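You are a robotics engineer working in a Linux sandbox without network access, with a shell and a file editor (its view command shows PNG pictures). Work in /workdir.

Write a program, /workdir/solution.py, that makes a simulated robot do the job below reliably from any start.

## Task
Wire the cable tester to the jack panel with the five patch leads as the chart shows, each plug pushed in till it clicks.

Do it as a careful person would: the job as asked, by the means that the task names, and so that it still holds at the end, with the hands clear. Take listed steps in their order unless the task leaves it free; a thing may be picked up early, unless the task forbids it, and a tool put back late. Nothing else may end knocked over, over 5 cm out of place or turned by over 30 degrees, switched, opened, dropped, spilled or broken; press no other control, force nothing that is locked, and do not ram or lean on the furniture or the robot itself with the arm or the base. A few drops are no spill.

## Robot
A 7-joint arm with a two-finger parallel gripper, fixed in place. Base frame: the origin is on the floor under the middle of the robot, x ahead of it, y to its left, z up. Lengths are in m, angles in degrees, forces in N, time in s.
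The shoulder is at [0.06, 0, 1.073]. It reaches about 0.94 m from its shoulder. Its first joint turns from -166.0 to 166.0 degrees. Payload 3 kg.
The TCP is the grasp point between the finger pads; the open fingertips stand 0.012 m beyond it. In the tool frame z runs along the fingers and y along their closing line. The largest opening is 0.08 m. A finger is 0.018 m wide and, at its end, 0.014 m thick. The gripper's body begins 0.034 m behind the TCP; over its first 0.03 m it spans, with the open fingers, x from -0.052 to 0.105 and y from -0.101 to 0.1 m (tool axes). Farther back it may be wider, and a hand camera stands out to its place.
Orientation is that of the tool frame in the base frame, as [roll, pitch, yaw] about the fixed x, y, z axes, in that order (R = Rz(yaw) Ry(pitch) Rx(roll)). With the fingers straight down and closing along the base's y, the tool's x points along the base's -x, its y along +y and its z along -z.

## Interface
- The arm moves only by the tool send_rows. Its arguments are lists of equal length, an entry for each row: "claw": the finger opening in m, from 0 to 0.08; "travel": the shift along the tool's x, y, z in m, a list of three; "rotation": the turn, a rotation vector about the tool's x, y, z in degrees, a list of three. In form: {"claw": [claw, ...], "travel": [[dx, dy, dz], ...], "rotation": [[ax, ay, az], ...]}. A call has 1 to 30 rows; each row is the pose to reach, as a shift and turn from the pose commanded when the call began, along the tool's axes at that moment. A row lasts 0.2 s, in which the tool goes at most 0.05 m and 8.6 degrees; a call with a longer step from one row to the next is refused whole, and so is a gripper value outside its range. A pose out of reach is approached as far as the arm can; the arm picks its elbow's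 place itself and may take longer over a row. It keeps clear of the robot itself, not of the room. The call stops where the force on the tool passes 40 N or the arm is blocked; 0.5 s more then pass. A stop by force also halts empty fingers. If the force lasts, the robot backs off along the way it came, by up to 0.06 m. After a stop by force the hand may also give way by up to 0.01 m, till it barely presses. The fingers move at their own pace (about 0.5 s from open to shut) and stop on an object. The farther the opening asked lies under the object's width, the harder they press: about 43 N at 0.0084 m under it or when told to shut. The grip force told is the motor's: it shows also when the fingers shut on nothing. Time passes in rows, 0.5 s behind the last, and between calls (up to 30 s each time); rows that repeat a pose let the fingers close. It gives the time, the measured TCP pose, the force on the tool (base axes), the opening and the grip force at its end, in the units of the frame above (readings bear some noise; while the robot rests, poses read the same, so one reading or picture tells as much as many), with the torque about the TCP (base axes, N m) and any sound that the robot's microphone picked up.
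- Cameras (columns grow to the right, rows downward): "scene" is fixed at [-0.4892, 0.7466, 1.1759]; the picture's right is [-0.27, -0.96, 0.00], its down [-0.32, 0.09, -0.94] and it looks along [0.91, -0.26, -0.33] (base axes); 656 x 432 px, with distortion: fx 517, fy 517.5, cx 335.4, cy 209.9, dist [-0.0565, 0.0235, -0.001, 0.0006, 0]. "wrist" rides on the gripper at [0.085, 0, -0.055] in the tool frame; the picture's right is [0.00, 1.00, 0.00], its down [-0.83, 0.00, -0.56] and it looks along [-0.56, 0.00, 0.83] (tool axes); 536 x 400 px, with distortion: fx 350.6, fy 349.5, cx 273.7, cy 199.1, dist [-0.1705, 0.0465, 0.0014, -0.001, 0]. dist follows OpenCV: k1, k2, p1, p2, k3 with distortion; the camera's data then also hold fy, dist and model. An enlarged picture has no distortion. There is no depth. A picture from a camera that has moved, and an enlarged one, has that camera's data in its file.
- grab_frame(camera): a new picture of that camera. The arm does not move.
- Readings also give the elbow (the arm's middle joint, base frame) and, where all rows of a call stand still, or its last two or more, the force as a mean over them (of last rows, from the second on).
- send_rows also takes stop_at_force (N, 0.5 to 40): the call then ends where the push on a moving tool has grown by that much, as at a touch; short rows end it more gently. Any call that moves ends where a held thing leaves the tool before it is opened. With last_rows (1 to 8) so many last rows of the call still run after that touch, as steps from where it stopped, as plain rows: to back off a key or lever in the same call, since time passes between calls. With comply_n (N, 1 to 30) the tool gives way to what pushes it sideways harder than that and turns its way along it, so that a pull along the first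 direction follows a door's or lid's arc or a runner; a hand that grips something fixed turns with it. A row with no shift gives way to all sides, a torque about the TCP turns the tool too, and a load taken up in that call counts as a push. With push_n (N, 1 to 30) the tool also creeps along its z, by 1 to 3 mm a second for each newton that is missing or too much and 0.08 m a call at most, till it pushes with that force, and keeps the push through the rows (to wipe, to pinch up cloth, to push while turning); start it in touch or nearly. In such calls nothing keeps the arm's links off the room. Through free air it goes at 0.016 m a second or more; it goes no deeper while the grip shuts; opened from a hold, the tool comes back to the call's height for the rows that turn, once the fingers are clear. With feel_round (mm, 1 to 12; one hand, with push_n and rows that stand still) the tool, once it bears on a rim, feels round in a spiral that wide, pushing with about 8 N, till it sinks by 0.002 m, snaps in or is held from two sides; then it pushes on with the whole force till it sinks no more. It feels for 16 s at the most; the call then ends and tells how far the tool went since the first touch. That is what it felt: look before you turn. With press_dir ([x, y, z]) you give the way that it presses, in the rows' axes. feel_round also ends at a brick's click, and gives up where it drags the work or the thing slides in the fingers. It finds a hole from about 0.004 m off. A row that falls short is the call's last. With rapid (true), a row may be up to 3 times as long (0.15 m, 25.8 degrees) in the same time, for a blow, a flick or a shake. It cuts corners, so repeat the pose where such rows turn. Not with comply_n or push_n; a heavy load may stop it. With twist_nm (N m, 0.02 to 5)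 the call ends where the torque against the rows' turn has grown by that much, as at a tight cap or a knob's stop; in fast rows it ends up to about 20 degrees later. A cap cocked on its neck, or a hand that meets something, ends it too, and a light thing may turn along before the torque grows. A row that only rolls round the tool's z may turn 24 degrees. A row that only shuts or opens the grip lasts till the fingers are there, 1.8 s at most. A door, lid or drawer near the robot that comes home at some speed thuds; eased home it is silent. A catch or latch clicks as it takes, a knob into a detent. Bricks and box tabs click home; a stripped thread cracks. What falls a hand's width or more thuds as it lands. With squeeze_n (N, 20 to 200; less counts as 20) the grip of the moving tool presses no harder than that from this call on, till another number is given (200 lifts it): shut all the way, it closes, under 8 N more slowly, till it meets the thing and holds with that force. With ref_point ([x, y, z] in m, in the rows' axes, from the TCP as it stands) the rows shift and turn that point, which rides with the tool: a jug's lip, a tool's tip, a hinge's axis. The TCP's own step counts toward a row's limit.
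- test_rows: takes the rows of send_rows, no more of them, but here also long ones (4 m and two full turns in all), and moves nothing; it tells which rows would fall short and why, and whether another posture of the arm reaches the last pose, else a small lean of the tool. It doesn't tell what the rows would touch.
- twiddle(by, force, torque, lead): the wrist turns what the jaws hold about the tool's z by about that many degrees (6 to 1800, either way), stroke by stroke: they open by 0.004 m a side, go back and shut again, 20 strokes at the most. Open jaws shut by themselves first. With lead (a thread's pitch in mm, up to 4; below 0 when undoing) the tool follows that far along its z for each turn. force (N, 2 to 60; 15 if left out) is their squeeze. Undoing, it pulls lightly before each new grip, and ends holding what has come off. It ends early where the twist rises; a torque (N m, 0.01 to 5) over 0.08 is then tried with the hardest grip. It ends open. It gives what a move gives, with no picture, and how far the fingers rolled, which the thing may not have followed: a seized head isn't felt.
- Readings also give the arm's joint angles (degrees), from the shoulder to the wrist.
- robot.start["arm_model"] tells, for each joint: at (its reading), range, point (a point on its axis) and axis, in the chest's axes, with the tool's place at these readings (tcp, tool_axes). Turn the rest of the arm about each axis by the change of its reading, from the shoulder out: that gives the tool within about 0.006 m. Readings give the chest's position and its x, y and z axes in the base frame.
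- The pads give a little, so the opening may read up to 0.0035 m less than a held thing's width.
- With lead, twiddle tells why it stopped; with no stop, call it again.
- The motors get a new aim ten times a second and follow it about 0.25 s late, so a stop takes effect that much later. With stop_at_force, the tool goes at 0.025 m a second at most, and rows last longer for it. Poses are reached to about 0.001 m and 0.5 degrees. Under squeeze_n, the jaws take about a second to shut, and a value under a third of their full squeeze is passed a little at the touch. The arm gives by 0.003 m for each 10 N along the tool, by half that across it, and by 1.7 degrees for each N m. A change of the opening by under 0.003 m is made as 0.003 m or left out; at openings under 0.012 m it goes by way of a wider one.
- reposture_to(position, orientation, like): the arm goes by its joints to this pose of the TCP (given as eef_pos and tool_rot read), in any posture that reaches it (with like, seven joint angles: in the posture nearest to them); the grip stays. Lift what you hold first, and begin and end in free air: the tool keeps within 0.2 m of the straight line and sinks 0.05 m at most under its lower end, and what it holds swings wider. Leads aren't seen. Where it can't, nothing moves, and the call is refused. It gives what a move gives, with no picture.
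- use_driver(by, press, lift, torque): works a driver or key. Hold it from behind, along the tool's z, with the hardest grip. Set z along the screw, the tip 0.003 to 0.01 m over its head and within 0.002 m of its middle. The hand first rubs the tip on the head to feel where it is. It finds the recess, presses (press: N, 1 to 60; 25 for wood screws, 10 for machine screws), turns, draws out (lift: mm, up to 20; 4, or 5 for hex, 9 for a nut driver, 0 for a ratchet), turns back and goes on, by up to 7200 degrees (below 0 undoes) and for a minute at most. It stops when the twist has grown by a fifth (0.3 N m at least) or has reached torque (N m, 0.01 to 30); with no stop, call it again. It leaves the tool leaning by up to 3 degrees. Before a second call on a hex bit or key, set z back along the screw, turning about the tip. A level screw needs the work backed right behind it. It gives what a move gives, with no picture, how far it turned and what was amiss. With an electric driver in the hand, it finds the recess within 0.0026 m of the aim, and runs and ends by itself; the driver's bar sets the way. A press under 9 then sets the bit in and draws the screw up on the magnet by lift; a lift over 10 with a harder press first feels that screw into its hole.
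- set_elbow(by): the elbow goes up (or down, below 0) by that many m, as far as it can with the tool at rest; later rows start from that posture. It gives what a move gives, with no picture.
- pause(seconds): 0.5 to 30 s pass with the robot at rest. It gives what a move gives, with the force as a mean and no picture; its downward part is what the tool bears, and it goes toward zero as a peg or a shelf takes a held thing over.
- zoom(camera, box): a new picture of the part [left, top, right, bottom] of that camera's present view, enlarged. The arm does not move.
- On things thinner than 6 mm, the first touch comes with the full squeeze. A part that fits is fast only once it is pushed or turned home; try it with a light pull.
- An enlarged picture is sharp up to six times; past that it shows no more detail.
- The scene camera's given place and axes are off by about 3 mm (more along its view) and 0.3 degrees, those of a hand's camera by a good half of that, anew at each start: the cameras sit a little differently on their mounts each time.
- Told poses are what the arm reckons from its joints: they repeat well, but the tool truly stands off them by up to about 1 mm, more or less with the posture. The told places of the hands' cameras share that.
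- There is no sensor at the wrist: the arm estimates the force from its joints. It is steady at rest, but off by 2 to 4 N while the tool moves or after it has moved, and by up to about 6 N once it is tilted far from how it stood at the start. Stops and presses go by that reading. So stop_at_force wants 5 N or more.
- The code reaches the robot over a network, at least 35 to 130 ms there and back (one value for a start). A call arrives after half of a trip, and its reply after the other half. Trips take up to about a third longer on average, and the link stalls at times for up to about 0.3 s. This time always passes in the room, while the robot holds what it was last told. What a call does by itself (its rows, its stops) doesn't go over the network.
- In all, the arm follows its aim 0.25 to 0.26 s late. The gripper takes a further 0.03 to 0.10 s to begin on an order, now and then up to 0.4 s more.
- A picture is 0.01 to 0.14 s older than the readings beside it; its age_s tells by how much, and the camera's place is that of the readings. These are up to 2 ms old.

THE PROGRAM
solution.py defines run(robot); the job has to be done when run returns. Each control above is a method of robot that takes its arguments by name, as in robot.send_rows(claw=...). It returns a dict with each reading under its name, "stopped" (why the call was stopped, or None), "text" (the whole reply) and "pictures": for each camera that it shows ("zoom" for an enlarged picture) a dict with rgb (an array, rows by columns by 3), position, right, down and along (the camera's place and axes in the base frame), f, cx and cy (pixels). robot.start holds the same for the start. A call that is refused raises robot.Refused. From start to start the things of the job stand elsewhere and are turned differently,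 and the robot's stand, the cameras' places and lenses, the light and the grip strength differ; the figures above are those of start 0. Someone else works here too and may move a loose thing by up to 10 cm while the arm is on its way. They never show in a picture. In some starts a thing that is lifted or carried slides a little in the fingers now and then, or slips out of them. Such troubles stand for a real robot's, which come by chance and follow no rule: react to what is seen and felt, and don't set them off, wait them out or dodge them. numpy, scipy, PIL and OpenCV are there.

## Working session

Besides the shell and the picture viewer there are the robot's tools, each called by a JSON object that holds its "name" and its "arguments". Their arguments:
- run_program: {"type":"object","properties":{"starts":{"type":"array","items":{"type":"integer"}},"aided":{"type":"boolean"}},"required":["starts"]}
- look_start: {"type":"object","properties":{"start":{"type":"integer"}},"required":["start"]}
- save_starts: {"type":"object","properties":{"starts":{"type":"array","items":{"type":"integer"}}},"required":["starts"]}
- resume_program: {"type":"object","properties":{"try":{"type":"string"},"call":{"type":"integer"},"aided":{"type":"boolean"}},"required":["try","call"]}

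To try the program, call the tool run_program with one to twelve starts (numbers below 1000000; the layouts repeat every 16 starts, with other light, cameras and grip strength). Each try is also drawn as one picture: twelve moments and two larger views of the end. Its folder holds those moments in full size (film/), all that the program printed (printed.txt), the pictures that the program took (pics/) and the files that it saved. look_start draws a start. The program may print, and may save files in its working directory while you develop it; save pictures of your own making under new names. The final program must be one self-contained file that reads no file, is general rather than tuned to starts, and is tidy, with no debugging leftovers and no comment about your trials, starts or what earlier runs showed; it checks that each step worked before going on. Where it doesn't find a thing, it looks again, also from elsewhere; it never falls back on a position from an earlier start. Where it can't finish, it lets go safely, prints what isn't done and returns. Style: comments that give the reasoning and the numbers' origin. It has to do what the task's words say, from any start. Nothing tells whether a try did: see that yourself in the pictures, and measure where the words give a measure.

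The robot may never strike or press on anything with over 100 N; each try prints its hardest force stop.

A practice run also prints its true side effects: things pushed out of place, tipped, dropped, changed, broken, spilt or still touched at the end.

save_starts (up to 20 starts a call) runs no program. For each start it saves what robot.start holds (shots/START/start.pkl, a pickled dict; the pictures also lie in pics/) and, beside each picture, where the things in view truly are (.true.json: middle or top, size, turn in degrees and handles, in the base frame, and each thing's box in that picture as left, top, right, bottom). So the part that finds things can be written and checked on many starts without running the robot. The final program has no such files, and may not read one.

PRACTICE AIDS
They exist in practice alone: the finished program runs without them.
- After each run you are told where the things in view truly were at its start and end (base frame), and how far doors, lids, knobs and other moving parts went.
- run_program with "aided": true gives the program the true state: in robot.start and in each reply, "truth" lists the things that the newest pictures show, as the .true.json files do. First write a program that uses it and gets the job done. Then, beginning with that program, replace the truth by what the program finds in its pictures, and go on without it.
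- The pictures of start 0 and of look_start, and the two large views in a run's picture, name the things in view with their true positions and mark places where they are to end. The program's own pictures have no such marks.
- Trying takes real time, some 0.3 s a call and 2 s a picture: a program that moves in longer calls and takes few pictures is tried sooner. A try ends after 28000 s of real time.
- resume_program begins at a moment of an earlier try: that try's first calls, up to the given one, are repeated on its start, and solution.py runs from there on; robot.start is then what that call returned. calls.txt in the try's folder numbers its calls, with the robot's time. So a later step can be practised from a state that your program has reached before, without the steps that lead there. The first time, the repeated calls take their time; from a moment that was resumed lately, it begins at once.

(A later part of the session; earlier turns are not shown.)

{"name": "run_program", "arguments": {"starts": [616,617,618,619,620,621,622,623,624,625,626,627]}}

```text
start 616: the program ran to its end; ended at 690 s after 316 calls; force stops 0; side effects: none; picture: runs/083_start616/film.png
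truly, at the start (base frame, m): red patch lead middle [0.73, 0.358, 0.743]; red patch plug middle [0.615, 0.291, 0.746], turned 108.0 degrees; red patch plug middle [0.598, 0.344, 0.746], turned 108.0 degrees; yellow patch lead middle [0.504, 0.162, 0.744]; yellow patch plug middle [0.391, 0.081, 0.747], turned 103.0 degrees; yellow patch plug middle [0.388, 0.129, 0.746], turned 102.0 degrees; white patch lead middle [0.448, 0.036, 0.743]; white patch plug middle [0.462, -0.097, 0.746], turned 174.0 degrees; white patch plug middle [0.406, -0.091, 0.746], turned 174.0 degrees; blue patch lead middle [0.52, -0.407, 0.743]; blue patch plug middle [0.386, -0.401, 0.746], turned 68.0 degrees; blue patch plug middle [0.407, -0.349, 0.746], turned 68.0 degrees; grey patch lead middle [0.692, -0.419, 0.743]; grey patch plug middle [0.6, -0.515, 0.746], turned 124.0 degrees; grey patch plug middle [0.568, -0.469, 0.746], turned 124.0 degrees
truly, at the end (base frame, m): red patch lead middle [0.435, -0.089, 0.77]; red patch plug middle [0.517, -0.256, 0.785], turned -90.0 degrees; red patch plug middle [0.517, 0.078, 0.785], turned -89.0 degrees; yellow patch lead middle [0.41, -0.026, 0.763]; yellow patch plug middle [0.517, 0.114, 0.785], turned -90.0 degrees; yellow patch plug middle [0.517, -0.148, 0.785], turned -90.0 degrees; white patch lead middle [0.409, -0.031, 0.757]; white patch plug middle [0.517, -0.112, 0.785], turned -91.0 degrees; white patch plug middle [0.517, 0.042, 0.785], turned -89.0 degrees; blue patch lead middle [0.415, -0.147, 0.761]; blue patch plug middle [0.517, 0.006, 0.785], turned -90.0 degrees; blue patch plug middle [0.517, -0.292, 0.785], turned -90.0 degrees; grey patch lead middle [0.406, -0.108, 0.766]; grey patch plug middle [0.517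, -0.184, 0.785], turned -90.0 degrees; grey patch plug middle [0.517, -0.03, 0.785], turned -90.0 degrees
All five leads are wired as the chart shows.

start 617: the program ran to its end; ended at 719 s after 330 calls; force stops 0; side effects: none; picture: runs/083_start617/film.png
truly, at the start (base frame, m): red patch lead middle [0.567, 0.293, 0.743]; red patch plug middle [0.436, 0.326, 0.746], turned 64.0 degrees; red patch plug middle [0.463, 0.374, 0.746], turned 64.0 degrees; yellow patch lead middle [0.641, 0.198, 0.743]; yellow patch plug middle [0.509, 0.175, 0.746], turned 89.0 degrees; yellow patch plug middle [0.512, 0.232, 0.746], turned 84.0 degrees; white patch lead middle [0.379, -0.045, 0.743]; white patch plug middle [0.425, -0.17, 0.746], turned -172.0 degrees; white patch plug middle [0.37, -0.178, 0.746], turned -172.0 degrees; blue patch lead middle [0.563, -0.353, 0.743]; blue patch plug middle [0.462, -0.324, 0.746], turned 93.0 degrees; blue patch plug middle [0.458, -0.268, 0.746], turned 93.0 degrees; grey patch lead middle [0.635, -0.479, 0.743]; grey patch plug middle [0.506, -0.513, 0.746], turned 93.0 degrees; grey patch plug middle [0.503, -0.457, 0.746], turned 93.0 degrees
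truly, at the end (base frame, m): red patch lead middle [0.434, -0.089, 0.775]; red patch plug middle [0.517, -0.256, 0.785], turned -90.0 degrees; red patch plug middle [0.517, 0.078, 0.785], turned -89.0 degrees; yellow patch lead middle [0.407, -0.018, 0.764]; yellow patch plug middle [0.517, 0.114, 0.785], turned -89.0 degrees; yellow patch plug middle [0.517, -0.148, 0.785], turned -91.0 degrees; white patch lead middle [0.395, -0.036, 0.758]; white patch plug middle [0.517, 0.041, 0.785], turned -88.0 degrees; white patch plug middle [0.517, -0.112, 0.785], turned -90.0 degrees; blue patch lead middle [0.424, -0.133, 0.768]; blue patch plug middle [0.517, 0.006, 0.785], turned -89.0 degrees; blue patch plug middle [0.517, -0.292, 0.785], turned -90.0 degrees; grey patch lead middle [0.396, -0.109, 0.757]; grey patch plug middle [0.517, -0.03, 0.785], turned -89.0 degrees; grey patch plug middle [0.517, -0.184, 0.785], turned -90.0 degrees
All five leads are wired as the chart shows.

start 618: the program ran to its end; ended at 981 s after 447 calls; force stops 0; side effects: none; picture: runs/083_start618/film.png
truly, at the start (base frame, m): red patch plug middle [0.557, 0.284, 0.746], turned 84.0 degrees; red patch plug middle [0.563, 0.34, 0.746], turned 84.0 degrees; yellow patch lead middle [0.544, 0.114, 0.743]; yellow patch plug middle [0.435, 0.046, 0.746], turned 63.0 degrees; yellow patch plug middle [0.461, 0.096, 0.746], turned 63.0 degrees; white patch lead middle [0.378, -0.084, 0.743]; white patch plug middle [0.476, -0.174, 0.746], turned -145.0 degrees; white patch plug middle [0.431, -0.206, 0.746], turned -145.0 degrees; blue patch lead middle [0.593, -0.395, 0.743]; blue patch plug middle [0.485, -0.447, 0.746], turned 120.0 degrees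; blue patch plug middle [0.457, -0.399, 0.746], turned 120.0 degrees; grey patch lead middle [0.515, -0.484, 0.743]; grey patch plug middle [0.407, -0.491, 0.746], turned 110.0 degrees; grey patch plug middle [0.388, -0.438, 0.746], turned 109.0 degrees
truly, at the end (base frame, m): red patch lead middle [0.427, -0.13, 0.77]; red patch plug middle [0.517, -0.306, 0.785], turned -90.0 degrees; red patch plug middle [0.517, 0.028, 0.785], turned -89.0 degrees; yellow patch lead middle [0.439, -0.073, 0.769]; yellow patch plug middle [0.517, -0.198, 0.785], turned -90.0 degrees; yellow patch plug middle [0.517, 0.064, 0.785], turned -89.0 degrees; white patch lead middle [0.399, -0.1, 0.759]; white patch plug middle [0.517, -0.008, 0.785], turned -89.0 degrees; white patch plug middle [0.517, -0.162, 0.785], turned -90.0 degrees; blue patch lead middle [0.419, -0.185, 0.766]; blue patch plug middle [0.517, -0.044, 0.785], turned -89.0 degrees; blue patch plug middle [0.517, -0.342, 0.785], turned -91.0 degrees; grey patch lead middle [0.408, -0.13, 0.759]; grey patch plug middle [0.517, -0.08, 0.785], turned -89.0 degrees; grey patch plug middle [0.517, -0.234, 0.785], turned -90.0 degrees
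Trying again, as the fingers did not get down beside the yellow plug.
All five leads are wired as the chart shows.

start 619: the program ran to its end; ended at 758 s after 338 calls; force stops 0; side effects: none; picture: runs/083_start619/film.png
truly, at the start (base frame, m): red patch lead middle [0.624, 0.246, 0.744]; red patch plug middle [0.493, 0.214, 0.747], turned 95.0 degrees; red patch plug middle [0.495, 0.269, 0.746], turned 92.0 degrees; yellow patch lead middle [0.63, 0.208, 0.745]; yellow patch plug middle [0.539, 0.118, 0.746], turned 119.0 degrees; yellow patch plug middle [0.504, 0.155, 0.746], turned 124.0 degrees; white patch lead middle [0.558, -0.052, 0.743]; white patch plug middle [0.56, -0.186, 0.746], turned 169.0 degrees; white patch plug middle [0.505, -0.175, 0.746], turned 169.0 degrees; blue patch lead middle [0.632, -0.338, 0.744]; blue patch plug middle [0.532, -0.322, 0.746], turned 104.0 degrees; blue patch plug middle [0.518, -0.267, 0.746], turned 104.0 degrees; grey patch lead middle [0.653, -0.438, 0.743]; grey patch plug middle [0.525, -0.473, 0.746], turned 94.0 degrees; grey patch plug middle [0.522, -0.418, 0.746], turned 94.0 degrees
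truly, at the end (base frame, m): red patch lead middle [0.529, -0.086, 0.77]; red patch plug middle [0.617, -0.256, 0.785], turned -90.0 degrees; red patch plug middle [0.617, 0.078, 0.785], turned 91.0 degrees; yellow patch lead middle [0.506, -0.02, 0.764]; yellow patch plug middle [0.617, 0.113, 0.785], turned -88.0 degrees; yellow patch plug middle [0.617, -0.148, 0.785], turned -91.0 degrees; white patch lead middle [0.508, -0.031, 0.758]; white patch plug middle [0.617, -0.111, 0.785], turned -92.0 degrees; white patch plug middle [0.617, 0.042, 0.785], turned -89.0 degrees; blue patch lead middle [0.521, -0.133, 0.769]; blue patch plug middle [0.617, 0.006, 0.785], turned -89.0 degrees; blue patch plug middle [0.617, -0.292, 0.785], turned -90.0 degrees; grey patch lead middle [0.509, -0.109, 0.759]; grey patch plug middle [0.617, -0.184, 0.785], turned -91.0 degrees; grey patch plug middle [0.617, -0.03, 0.785], turned -89.0 degrees
All five leads are wired as the chart shows.

start 620: the program ran to its end; ended at 964 s after 435 calls; force stops 0; side effects: none; picture: runs/083_start620/film.png
truly, at the start (base frame, m): red patch lead middle [0.264, 0.462, 0.743]; red patch plug middle [0.171, 0.367, 0.746], turned 124.0 degrees; red patch plug middle [0.14, 0.413, 0.746], turned 123.0 degrees; yellow patch lead middle [0.37, 0.395, 0.811]; yellow patch plug middle [0.341, 0.312, 0.747], turned 133.0 degrees; yellow patch plug middle [0.303, 0.353, 0.748], turned 133.0 degrees; white patch lead middle [0.396, 0.23, 0.743]; white patch plug middle [0.512, 0.156, 0.746], turned -154.0 degrees; white patch plug middle [0.462, 0.131, 0.746], turned -154.0 degrees; blue patch lead middle [0.724, 0.062, 0.743]; blue patch plug middle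 [0.657, -0.051, 0.746], turned 141.0 degrees; blue patch plug middle [0.614, -0.015, 0.746], turned 141.0 degrees; grey patch lead middle [0.848, -0.069, 0.743]; grey patch plug middle [0.748, -0.158, 0.746], turned 120.0 degrees; grey patch plug middle [0.721, -0.109, 0.746], turned 120.0 degrees
truly, at the end (base frame, m): red patch lead middle [0.433, 0.171, 0.773]; red patch plug middle [0.617, 0.114, 0.785], turned -46.0 degrees; red patch plug middle [0.381, 0.35, 0.785], turned -45.0 degrees; yellow patch lead middle [0.406, 0.206, 0.775]; yellow patch plug middle [0.355, 0.375, 0.785], turned -44.0 degrees; yellow patch plug middle [0.541, 0.191, 0.785], turned -46.0 degrees; white patch lead middle [0.398, 0.168, 0.76]; white patch plug middle [0.407, 0.324, 0.785], turned -43.0 degrees; white patch plug middle [0.515, 0.216, 0.785], turned -47.0 degrees; blue patch lead middle [0.467, 0.121, 0.762]; blue patch plug middle [0.433, 0.299, 0.785], turned -43.0 degrees; blue patch plug middle [0.643, 0.089, 0.785], turned -46.0 degrees; grey patch lead middle [0.432, 0.128, 0.761]; grey patch plug middle [0.458, 0.274, 0.785], turned -45.0 degrees; grey patch plug middle [0.567, 0.165, 0.785], turned -45.0 degrees
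Trying again, as the white plug slipped out of the fingers.
Trying again, as the red plug slipped out of the fingers.
All five leads are wired as the chart shows.

start 621: the program ran to its end; ended at 821 s after 358 calls; force stops 0; side effects: none; picture: runs/083_start621/film.png
truly, at the start (base frame, m): red patch lead middle [0.224, 0.561, 0.743]; red patch plug middle [0.148, 0.453, 0.746], turned 136.0 degrees; red patch plug middle [0.115, 0.485, 0.746], turned 133.0 degrees; yellow patch lead middle [0.317, 0.565, 0.744]; yellow patch plug middle [0.275, 0.435, 0.746], turned 156.0 degrees; yellow patch plug middle [0.264, 0.456, 0.746], turned 169.0 degrees; white patch lead middle [0.327, 0.233, 0.743]; white patch plug middle [0.435, 0.154, 0.746], turned -138.0 degrees; white patch plug middle [0.394, 0.117, 0.746], turned -138.0 degrees; blue patch lead middle [0.634, 0.073, 0.744]; blue patch plug middle [0.582, 0.033, 0.746], turned 175.0 degrees; blue patch plug middle [0.526, 0.038, 0.746], turned 175.0 degrees; grey patch lead middle [0.88, 0.114, 0.743]; grey patch plug middle [0.889, -0.019, 0.746], turned 172.0 degrees; grey patch plug middle [0.834, -0.011, 0.746], turned 172.0 degrees
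truly, at the end (base frame, m): red patch lead middle [0.444, 0.179, 0.768]; red patch plug middle [0.617, 0.114, 0.785], turned -46.0 degrees; red patch plug middle [0.382, 0.35, 0.785], turned -43.0 degrees; yellow patch lead middle [0.376, 0.202, 0.763]; yellow patch plug middle [0.356, 0.375, 0.785], turned -44.0 degrees; yellow patch plug middle [0.541, 0.19, 0.785], turned -45.0 degrees; white patch lead middle [0.377, 0.183, 0.755]; white patch plug middle [0.407, 0.324, 0.785], turned -44.0 degrees; white patch plug middle [0.516, 0.216, 0.785], turned -45.0 degrees; blue patch lead middle [0.468, 0.135, 0.758]; blue patch plug middle [0.643, 0.089, 0.785], turned 135.0 degrees; blue patch plug middle [0.433, 0.299, 0.785], turned -45.0 degrees; grey patch lead middle [0.431, 0.144, 0.764]; grey patch plug middle [0.567, 0.165, 0.785], turned -45.0 degrees; grey patch plug middle [0.458, 0.274, 0.785], turned -45.0 degrees
All five leads are wired as the chart shows.

start 622: the program ran to its end; ended at 750 s after 338 calls; force stops 0; side effects: none; picture: runs/083_start622/film.png
truly, at the start (base frame, m): red patch lead middle [0.601, 0.381, 0.743]; red patch plug middle [0.51, 0.283, 0.746], turned 125.0 degrees; red patch plug middle [0.478, 0.329, 0.746], turned 125.0 degrees; yellow patch lead middle [0.58, 0.196, 0.743]; yellow patch plug middle [0.459, 0.142, 0.746], turned 102.0 degrees; yellow patch plug middle [0.447, 0.197, 0.746], turned 102.0 degrees; white patch lead middle [0.473, -0.169, 0.743]; white patch plug middle [0.495, -0.301, 0.746], turned 178.0 degrees; white patch plug middle [0.439, -0.299, 0.746], turned 178.0 degrees; blue patch lead middle [0.629, -0.37, 0.743]; blue patch plug middle [0.534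, -0.455, 0.746], turned 128.0 degrees; blue patch plug middle [0.499, -0.411, 0.746], turned 128.0 degrees; grey patch lead middle [0.53, -0.558, 0.743]; grey patch plug middle [0.403, -0.516, 0.746], turned 60.0 degrees; grey patch plug middle [0.431, -0.468, 0.746], turned 60.0 degrees; wiring chart middle [0.892, -0.038, 0.873], turned -88.0 degrees
truly, at the end (base frame, m): red patch lead middle [0.434, -0.138, 0.77]; red patch plug middle [0.517, -0.306, 0.785], turned -91.0 degrees; red patch plug middle [0.517, 0.028, 0.785], turned -89.0 degrees; yellow patch lead middle [0.409, -0.067, 0.759]; yellow patch plug middle [0.517, 0.063, 0.785], turned -88.0 degrees; yellow patch plug middle [0.517, -0.198, 0.785], turned -92.0 degrees; white patch lead middle [0.395, -0.09, 0.759]; white patch plug middle [0.517, -0.008, 0.785], turned -89.0 degrees; white patch plug middle [0.517, -0.162, 0.785], turned -90.0 degrees; blue patch lead middle [0.416, -0.188, 0.767]; blue patch plug middle [0.517, -0.044, 0.785], turned -89.0 degrees; blue patch plug middle [0.517, -0.342, 0.785], turned -90.0 degrees; grey patch lead middle [0.409, -0.158, 0.76]; grey patch plug middle [0.517, -0.234, 0.785], turned -91.0 degrees; grey patch plug middle [0.517, -0.08, 0.785], turned -89.0 degrees
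All five leads are wired as the chart shows.

start 623: the program ran to its end; ended at 1069 s after 498 calls; force stops 0; side effects: none; picture: runs/083_start623/film.png
truly, at the start (base frame, m): red patch lead middle [0.254, 0.492, 0.743]; red patch plug middle [0.189, 0.37, 0.746], turned 119.0 degrees; red patch plug middle [0.162, 0.419, 0.746], turned 119.0 degrees; yellow patch lead middle [0.42, 0.514, 0.743]; yellow patch plug middle [0.308, 0.436, 0.746], turned 104.0 degrees; yellow patch plug middle [0.295, 0.49, 0.746], turned 104.0 degrees; white patch lead middle [0.457, 0.243, 0.743]; white patch plug middle [0.548, 0.14, 0.746], turned -165.0 degrees; white patch plug middle [0.494, 0.125, 0.746], turned -165.0 degrees; blue patch lead middle [0.697, 0.07, 0.745]; blue patch plug middle [0.625, 0.047, 0.746], turned 156.0 degrees; blue patch plug middle [0.573, 0.07, 0.746], turned 156.0 degrees; grey patch lead middle [0.763, -0.013, 0.743]; grey patch plug middle [0.67, -0.108, 0.746], turned 124.0 degrees; grey patch plug middle [0.639, -0.062, 0.746], turned 124.0 degrees
truly, at the end (base frame, m): red patch lead middle [0.437, 0.175, 0.77]; red patch plug middle [0.617, 0.114, 0.785], turned -46.0 degrees; red patch plug middle [0.382, 0.35, 0.785], turned -44.0 degrees; yellow patch lead middle [0.381, 0.197, 0.767]; yellow patch plug middle [0.356, 0.376, 0.785], turned -45.0 degrees; yellow patch plug middle [0.541, 0.191, 0.785], turned -45.0 degrees; white patch lead middle [0.409, 0.168, 0.756]; white patch plug middle [0.407, 0.324, 0.785], turned -44.0 degrees; white patch plug middle [0.516, 0.216, 0.785], turned -45.0 degrees; blue patch lead middle [0.489, 0.177, 0.785]; blue patch plug middle [0.433,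 0.299, 0.785], turned -44.0 degrees; blue patch plug middle [0.643, 0.089, 0.785], turned -46.0 degrees; grey patch lead middle [0.429, 0.13, 0.758]; grey patch plug middle [0.458, 0.274, 0.785], turned -44.0 degrees; grey patch plug middle [0.567, 0.165, 0.785], turned -45.0 degrees
Trying again, as the fingers did not get down beside the blue plug.
Trying again, as the fingers did not get down beside the blue plug.
All five leads are wired as the chart shows.

start 624: the program ran to its end; ended at 1142 s after 455 calls; force stops 1, the hardest at 40 N; side effects: none; picture: runs/083_start624/film.png
truly, at the start (base frame, m): red patch lead middle [0.281, 0.787, 0.743]; red patch plug middle [0.161, 0.729, 0.746], turned 104.0 degrees; red patch plug middle [0.148, 0.784, 0.746], turned 104.0 degrees; yellow patch lead middle [0.3, 0.542, 0.796]; yellow patch plug middle [0.229, 0.469, 0.747], turned 127.0 degrees; yellow patch plug middle [0.195, 0.514, 0.747], turned 127.0 degrees; white patch lead middle [0.272, 0.456, 0.743]; white patch plug middle [0.353, 0.428, 0.746], turned -118.0 degrees; white patch plug middle [0.327, 0.378, 0.746], turned -118.0 degrees; blue patch lead middle [0.58, 0.277, 0.744]; blue patch plug middle [0.523, 0.228, 0.746], turned 172.0 degrees; blue patch plug middle [0.468, 0.235, 0.746], turned 172.0 degrees; grey patch lead middle [0.681, 0.231, 0.743]; grey patch plug middle [0.635, 0.121, 0.746], turned 165.0 degrees; grey patch plug middle [0.581, 0.136, 0.746], turned 165.0 degrees
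truly, at the end (base frame, m): red patch lead middle [0.368, 0.38, 0.775]; red patch plug middle [0.547, 0.326, 0.785], turned -45.0 degrees; red patch plug middle [0.311, 0.562, 0.785], turned -45.0 degrees; yellow patch lead middle [0.303, 0.421, 0.755]; yellow patch plug middle [0.286, 0.588, 0.785], turned -44.0 degrees; yellow patch plug middle [0.47, 0.403, 0.785], turned -46.0 degrees; white patch lead middle [0.316, 0.421, 0.759]; white patch plug middle [0.336, 0.537, 0.785], turned -44.0 degrees; white patch plug middle [0.445, 0.428, 0.785], turned -46.0 degrees; blue patch lead middle [0.416, 0.349, 0.783]; blue patch plug middle [0.572, 0.301, 0.785], turned -45.0 degrees; blue patch plug middle [0.362, 0.511, 0.785], turned -44.0 degrees; grey patch lead middle [0.365, 0.356, 0.76]; grey patch plug middle [0.496, 0.377, 0.785], turned -45.0 degrees; grey patch plug middle [0.387, 0.486, 0.785], turned -44.0 degrees
Trying again, as the hand has caught on something.
All five leads are wired as the chart shows.

start 625: the program ran to its end; ended at 801 s after 367 calls; force stops 0; side effects: none; picture: runs/083_start625/film.png
truly, at the start (base frame, m): red patch lead middle [0.203, 0.663, 0.743]; red patch plug middle [0.15, 0.541, 0.746], turned 145.0 degrees; red patch plug middle [0.104, 0.573, 0.746], turned 145.0 degrees; yellow patch lead middle [0.352, 0.525, 0.766]; yellow patch plug middle [0.263, 0.517, 0.746], turned 122.0 degrees; yellow patch plug middle [0.233, 0.564, 0.746], turned 122.0 degrees; white patch lead middle [0.355, 0.359, 0.743]; white patch plug middle [0.476, 0.304, 0.746], turned -126.0 degrees; white patch plug middle [0.443, 0.259, 0.746], turned -126.0 degrees; blue patch lead middle [0.639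, 0.265, 0.743]; blue patch plug middle [0.587, 0.151, 0.746], turned 156.0 degrees; blue patch plug middle [0.536, 0.174, 0.746], turned 156.0 degrees; grey patch lead middle [0.817, 0.199, 0.743]; grey patch plug middle [0.755, 0.081, 0.746], turned 140.0 degrees; grey patch plug middle [0.712, 0.117, 0.746], turned 140.0 degrees
truly, at the end (base frame, m): red patch lead middle [0.365, 0.38, 0.763]; red patch plug middle [0.311, 0.562, 0.785], turned -44.0 degrees; red patch plug middle [0.547, 0.326, 0.785], turned -46.0 degrees; yellow patch lead middle [0.346, 0.469, 0.757]; yellow patch plug middle [0.471, 0.402, 0.785], turned -45.0 degrees; yellow patch plug middle [0.285, 0.588, 0.785], turned 135.0 degrees; white patch lead middle [0.314, 0.406, 0.757]; white patch plug middle [0.445, 0.428, 0.785], turned -46.0 degrees; white patch plug middle [0.337, 0.536, 0.785], turned -43.0 degrees; blue patch lead middle [0.392, 0.339, 0.763]; blue patch plug middle [0.362, 0.511, 0.785], turned -44.0 degrees; blue patch plug middle [0.572, 0.301, 0.785], turned -46.0 degrees; grey patch lead middle [0.355, 0.344, 0.761]; grey patch plug middle [0.387, 0.486, 0.785], turned -45.0 degrees; grey patch plug middle [0.496, 0.377, 0.786], turned -45.0 degrees
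All five leads are wired as the chart shows.

start 626: the program ran to its end; ended at 739 s after 337 calls; force stops 0; side effects: none; picture: runs/083_start626/film.png
truly, at the start (base frame, m): red patch lead middle [0.719, 0.385, 0.743]; red patch plug middle [0.608, 0.311, 0.746], turned 112.0 degrees; red patch plug middle [0.587, 0.363, 0.746], turned 112.0 degrees; yellow patch lead middle [0.552, 0.184, 0.743]; yellow patch plug middle [0.469, 0.076, 0.746], turned 112.0 degrees; yellow patch plug middle [0.448, 0.128, 0.746], turned 112.0 degrees; white patch lead middle [0.395, -0.022, 0.743]; white patch plug middle [0.452, -0.143, 0.746], turned -167.0 degrees; white patch plug middle [0.398, -0.156, 0.746], turned -167.0 degrees; blue patch lead middle [0.594, -0.386, 0.743]; blue patch plug middle [0.461, -0.383, 0.746], turned 77.0 degrees; blue patch plug middle [0.474, -0.329, 0.746], turned 77.0 degrees; grey patch lead middle [0.537, -0.493, 0.743]; grey patch plug middle [0.411, -0.537, 0.746], turned 97.0 degrees; grey patch plug middle [0.405, -0.481, 0.746], turned 97.0 degrees
truly, at the end (base frame, m): red patch lead middle [0.432, -0.09, 0.772]; red patch plug middle [0.517, -0.256, 0.785], turned -91.0 degrees; red patch plug middle [0.517, 0.078, 0.785], turned -90.0 degrees; yellow patch lead middle [0.413, -0.026, 0.766]; yellow patch plug middle [0.517, 0.114, 0.785], turned -90.0 degrees; yellow patch plug middle [0.517, -0.148, 0.785], turned -91.0 degrees; white patch lead middle [0.396, -0.035, 0.757]; white patch plug middle [0.517, 0.042, 0.785], turned -90.0 degrees; white patch plug middle [0.517, -0.112, 0.785], turned -90.0 degrees; blue patch lead middle [0.415, -0.142, 0.765]; blue patch plug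 middle [0.517, 0.006, 0.785], turned -90.0 degrees; blue patch plug middle [0.517, -0.292, 0.785], turned -91.0 degrees; grey patch lead middle [0.396, -0.104, 0.758]; grey patch plug middle [0.517, -0.03, 0.785], turned -90.0 degrees; grey patch plug middle [0.517, -0.184, 0.785], turned -91.0 degrees
All five leads are wired as the chart shows.

start 627: the program ran to its end; ended at 739 s after 353 calls; force stops 0; side effects: none; picture: runs/083_start627/film.png
truly, at the start (base frame, m): red patch lead middle [0.245, 0.556, 0.743]; red patch plug middle [0.186, 0.438, 0.746], turned 144.0 degrees; red patch plug middle [0.141, 0.47, 0.746], turned 139.0 degrees; yellow patch lead middle [0.343, 0.578, 0.744]; yellow patch plug middle [0.344, 0.442, 0.746], turned 172.0 degrees; yellow patch plug middle [0.294, 0.459, 0.746], turned 171.0 degrees; white patch lead middle [0.416, 0.141, 0.743]; white patch plug middle [0.547, 0.111, 0.746], turned -115.0 degrees; white patch plug middle [0.523, 0.06, 0.746], turned -115.0 degrees; blue patch lead middle [0.774, 0.028, 0.743]; blue patch plug middle [0.67, -0.052, 0.746], turned 119.0 degrees; blue patch plug middle [0.643, -0.003, 0.746], turned 119.0 degrees; grey patch lead middle [0.824, -0.061, 0.743]; grey patch plug middle [0.722, -0.147, 0.746], turned 118.0 degrees; grey patch plug middle [0.696, -0.097, 0.746], turned 118.0 degrees
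truly, at the end (base frame, m): red patch lead middle [0.476, 0.142, 0.772]; red patch plug middle [0.653, 0.079, 0.785], turned -46.0 degrees; red patch plug middle [0.417, 0.315, 0.785], turned -44.0 degrees; yellow patch lead middle [0.411, 0.165, 0.765]; yellow patch plug middle [0.392, 0.34, 0.785], turned -44.0 degrees; yellow patch plug middle [0.576, 0.155, 0.785], turned -45.0 degrees; white patch lead middle [0.413, 0.146, 0.758]; white patch plug middle [0.442, 0.289, 0.785], turned -45.0 degrees; white patch plug middle [0.551, 0.181, 0.785], turned -46.0 degrees; blue patch lead middle [0.499, 0.088, 0.767]; blue patch plug middle [0.468, 0.264, 0.785], turned -45.0 degrees; blue patch plug middle [0.679, 0.053, 0.785], turned -45.0 degrees; grey patch lead middle [0.463, 0.099, 0.756]; grey patch plug middle [0.493, 0.238, 0.785], turned -44.0 degrees; grey patch plug middle [0.602, 0.13, 0.785], turned -45.0 degrees
All five leads are wired as the chart shows.
```

```bash
cd /workdir && cmp solution.py old/sol_083.py && echo same; ls runs/083_start624 runs/083_start624/film; grep -n -i -E "stop|heard" runs/083_start624/calls.txt | cut -c1-260 | head -40
```

```text
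same
runs/083_start624:
calls.txt
film
film.png
pics
printed.txt
solution.py

runs/083_start624/film:
00_0s.png
01_49s.png
02_84s.png
03_129s.png
04_203s.png
05_253s.png
06_357s.png
07_458s.png
08_629s.png
09_867s.png
10_980s.png
11_1142s.png
```

View /workdir/runs/083_start624/film.png

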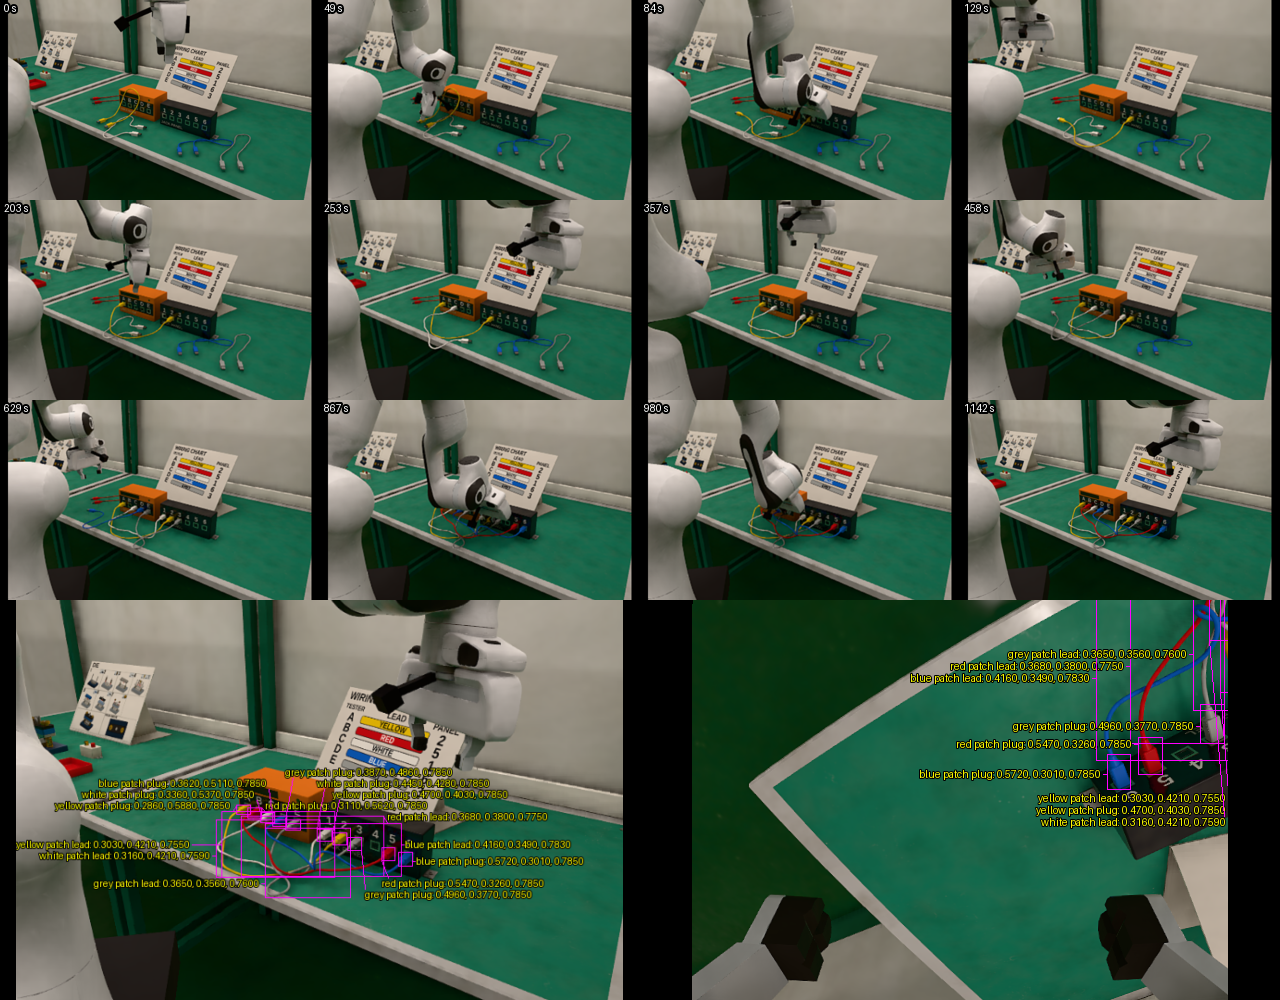

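```bash
cd /workdir && head -5 runs/083_start624/calls.txt | cut -c1-250; wc -l runs/083_start624/calls.txt; awk 'NR>=330 && NR<=425' runs/083_start624/calls.txt | cut -c1-140; ls runs/083_start624/pics | wc -l; ls runs/083_start624/pics | tail -30
```

```text
1 3.7 s send_rows
2 3.8 s grab_frame
3 4.0 s grab_frame
4 6.8 s send_rows
5 6.8 s grab_frame
453 runs/083_start624/calls.txt
330 758.0 s pause
331 764.2 s send_rows
332 765.4 s send_rows
333 766.1 s send_rows
334 766.9 s send_rows
335 771.1 s send_rows
336 772.5 s send_rows
337 774.0 s send_rows
338 776.4 s send_rows
339 776.5 s grab_frame
340 778.9 s send_rows
341 779.1 s grab_frame
342 781.7 s send_rows
343 781.8 s grab_frame
344 794.0 s send_rows
345 795.0 s send_rows
346 795.0 s grab_frame
347 796.2 s send_rows
348 797.8 s send_rows
349 799.5 s reposture_to
350 799.6 s test_rows
351 801.6 s send_rows
352 802.4 s send_rows
353 803.1 s send_rows
354 805.5 s send_rows
355 806.9 s send_rows
356 813.1 s send_rows
357 814.0 s send_rows
358 815.6 s send_rows
359 820.3 s send_rows
360 821.6 s send_rows
361 823.0 s send_rows
362 825.6 s send_rows
363 827.6 s reposture_to
364 827.7 s grab_frame
365 830.5 s send_rows
366 830.5 s grab_frame
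367 833.6 s send_rows
368 836.2 s reposture_to
369 836.3 s grab_frame
370 844.7 s send_rows
371 845.8 s send_rows
372 848.8 s send_rows
373 850.2 s send_rows
374 867.3 s send_rows
375 869.1 s send_rows
376 870.5 s send_rows
377 872.7 s send_rows
378 873.5 s reposture_to
379 874.7 s send_rows
380 877.9 s send_rows
381 879.2 s send_rows
382 896.4 s send_rows
383 898.2 s send_rows
384 899.6 s send_rows
385 900.5 s send_rows
386 901.5 s reposture_to
387 902.7 s send_rows
388 905.8 s send_rows
389 907.1 s send_rows
390 924.1 s send_rows
391 925.7 s send_rows
392 927.1 s send_rows
393 928.4 s send_rows
394 929.6 s send_rows
395 932.8 s send_rows
396 934.1 s send_rows
397 951.1 s send_rows
398 952.9 s send_rows
399 954.4 s send_rows
400 955.6 s send_rows
401 956.8 s reposture_to
402 958.0 s send_rows
403 961.1 s send_rows
404 962.5 s send_rows
405 979.9 s send_rows
406 981.6 s send_rows
407 983.2 s send_rows
408 984.8 s send_rows
409 987.3 s reposture_to
410 988.5 s send_rows
411 991.7 s send_rows
412 993.1 s send_rows
413 1010.2 s send_rows
414 1012.0 s send_rows
415 1013.5 s send_rows
416 1015.4 s send_rows
417 1017.8 s reposture_to
418 1019.0 s send_rows
419 1022.0 s send_rows
420 1023.4 s send_rows
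421 1040.5 s send_rows
422 1042.3 s send_rows
423 1043.8 s send_rows
424 1046.0 s send_rows
425 1048.2 s reposture_to
132
340_wrist.json
340_wrist.png
355_wrist.json
355_wrist.png
357_wrist.json
357_wrist.png
360_wrist.json
360_wrist.png
365_wrist.json
365_wrist.png
387_wrist.json
387_wrist.png
389_wrist.json
389_wrist.png
391_wrist.json
391_wrist.png
394_wrist.json
394_wrist.png
413_wrist.json
413_wrist.png
415_wrist.json
415_wrist.png
418_wrist.json
418_wrist.png
503_wrist.json
503_wrist.png
505_wrist.json
505_wrist.png
507_wrist.json
507_wrist.png
```

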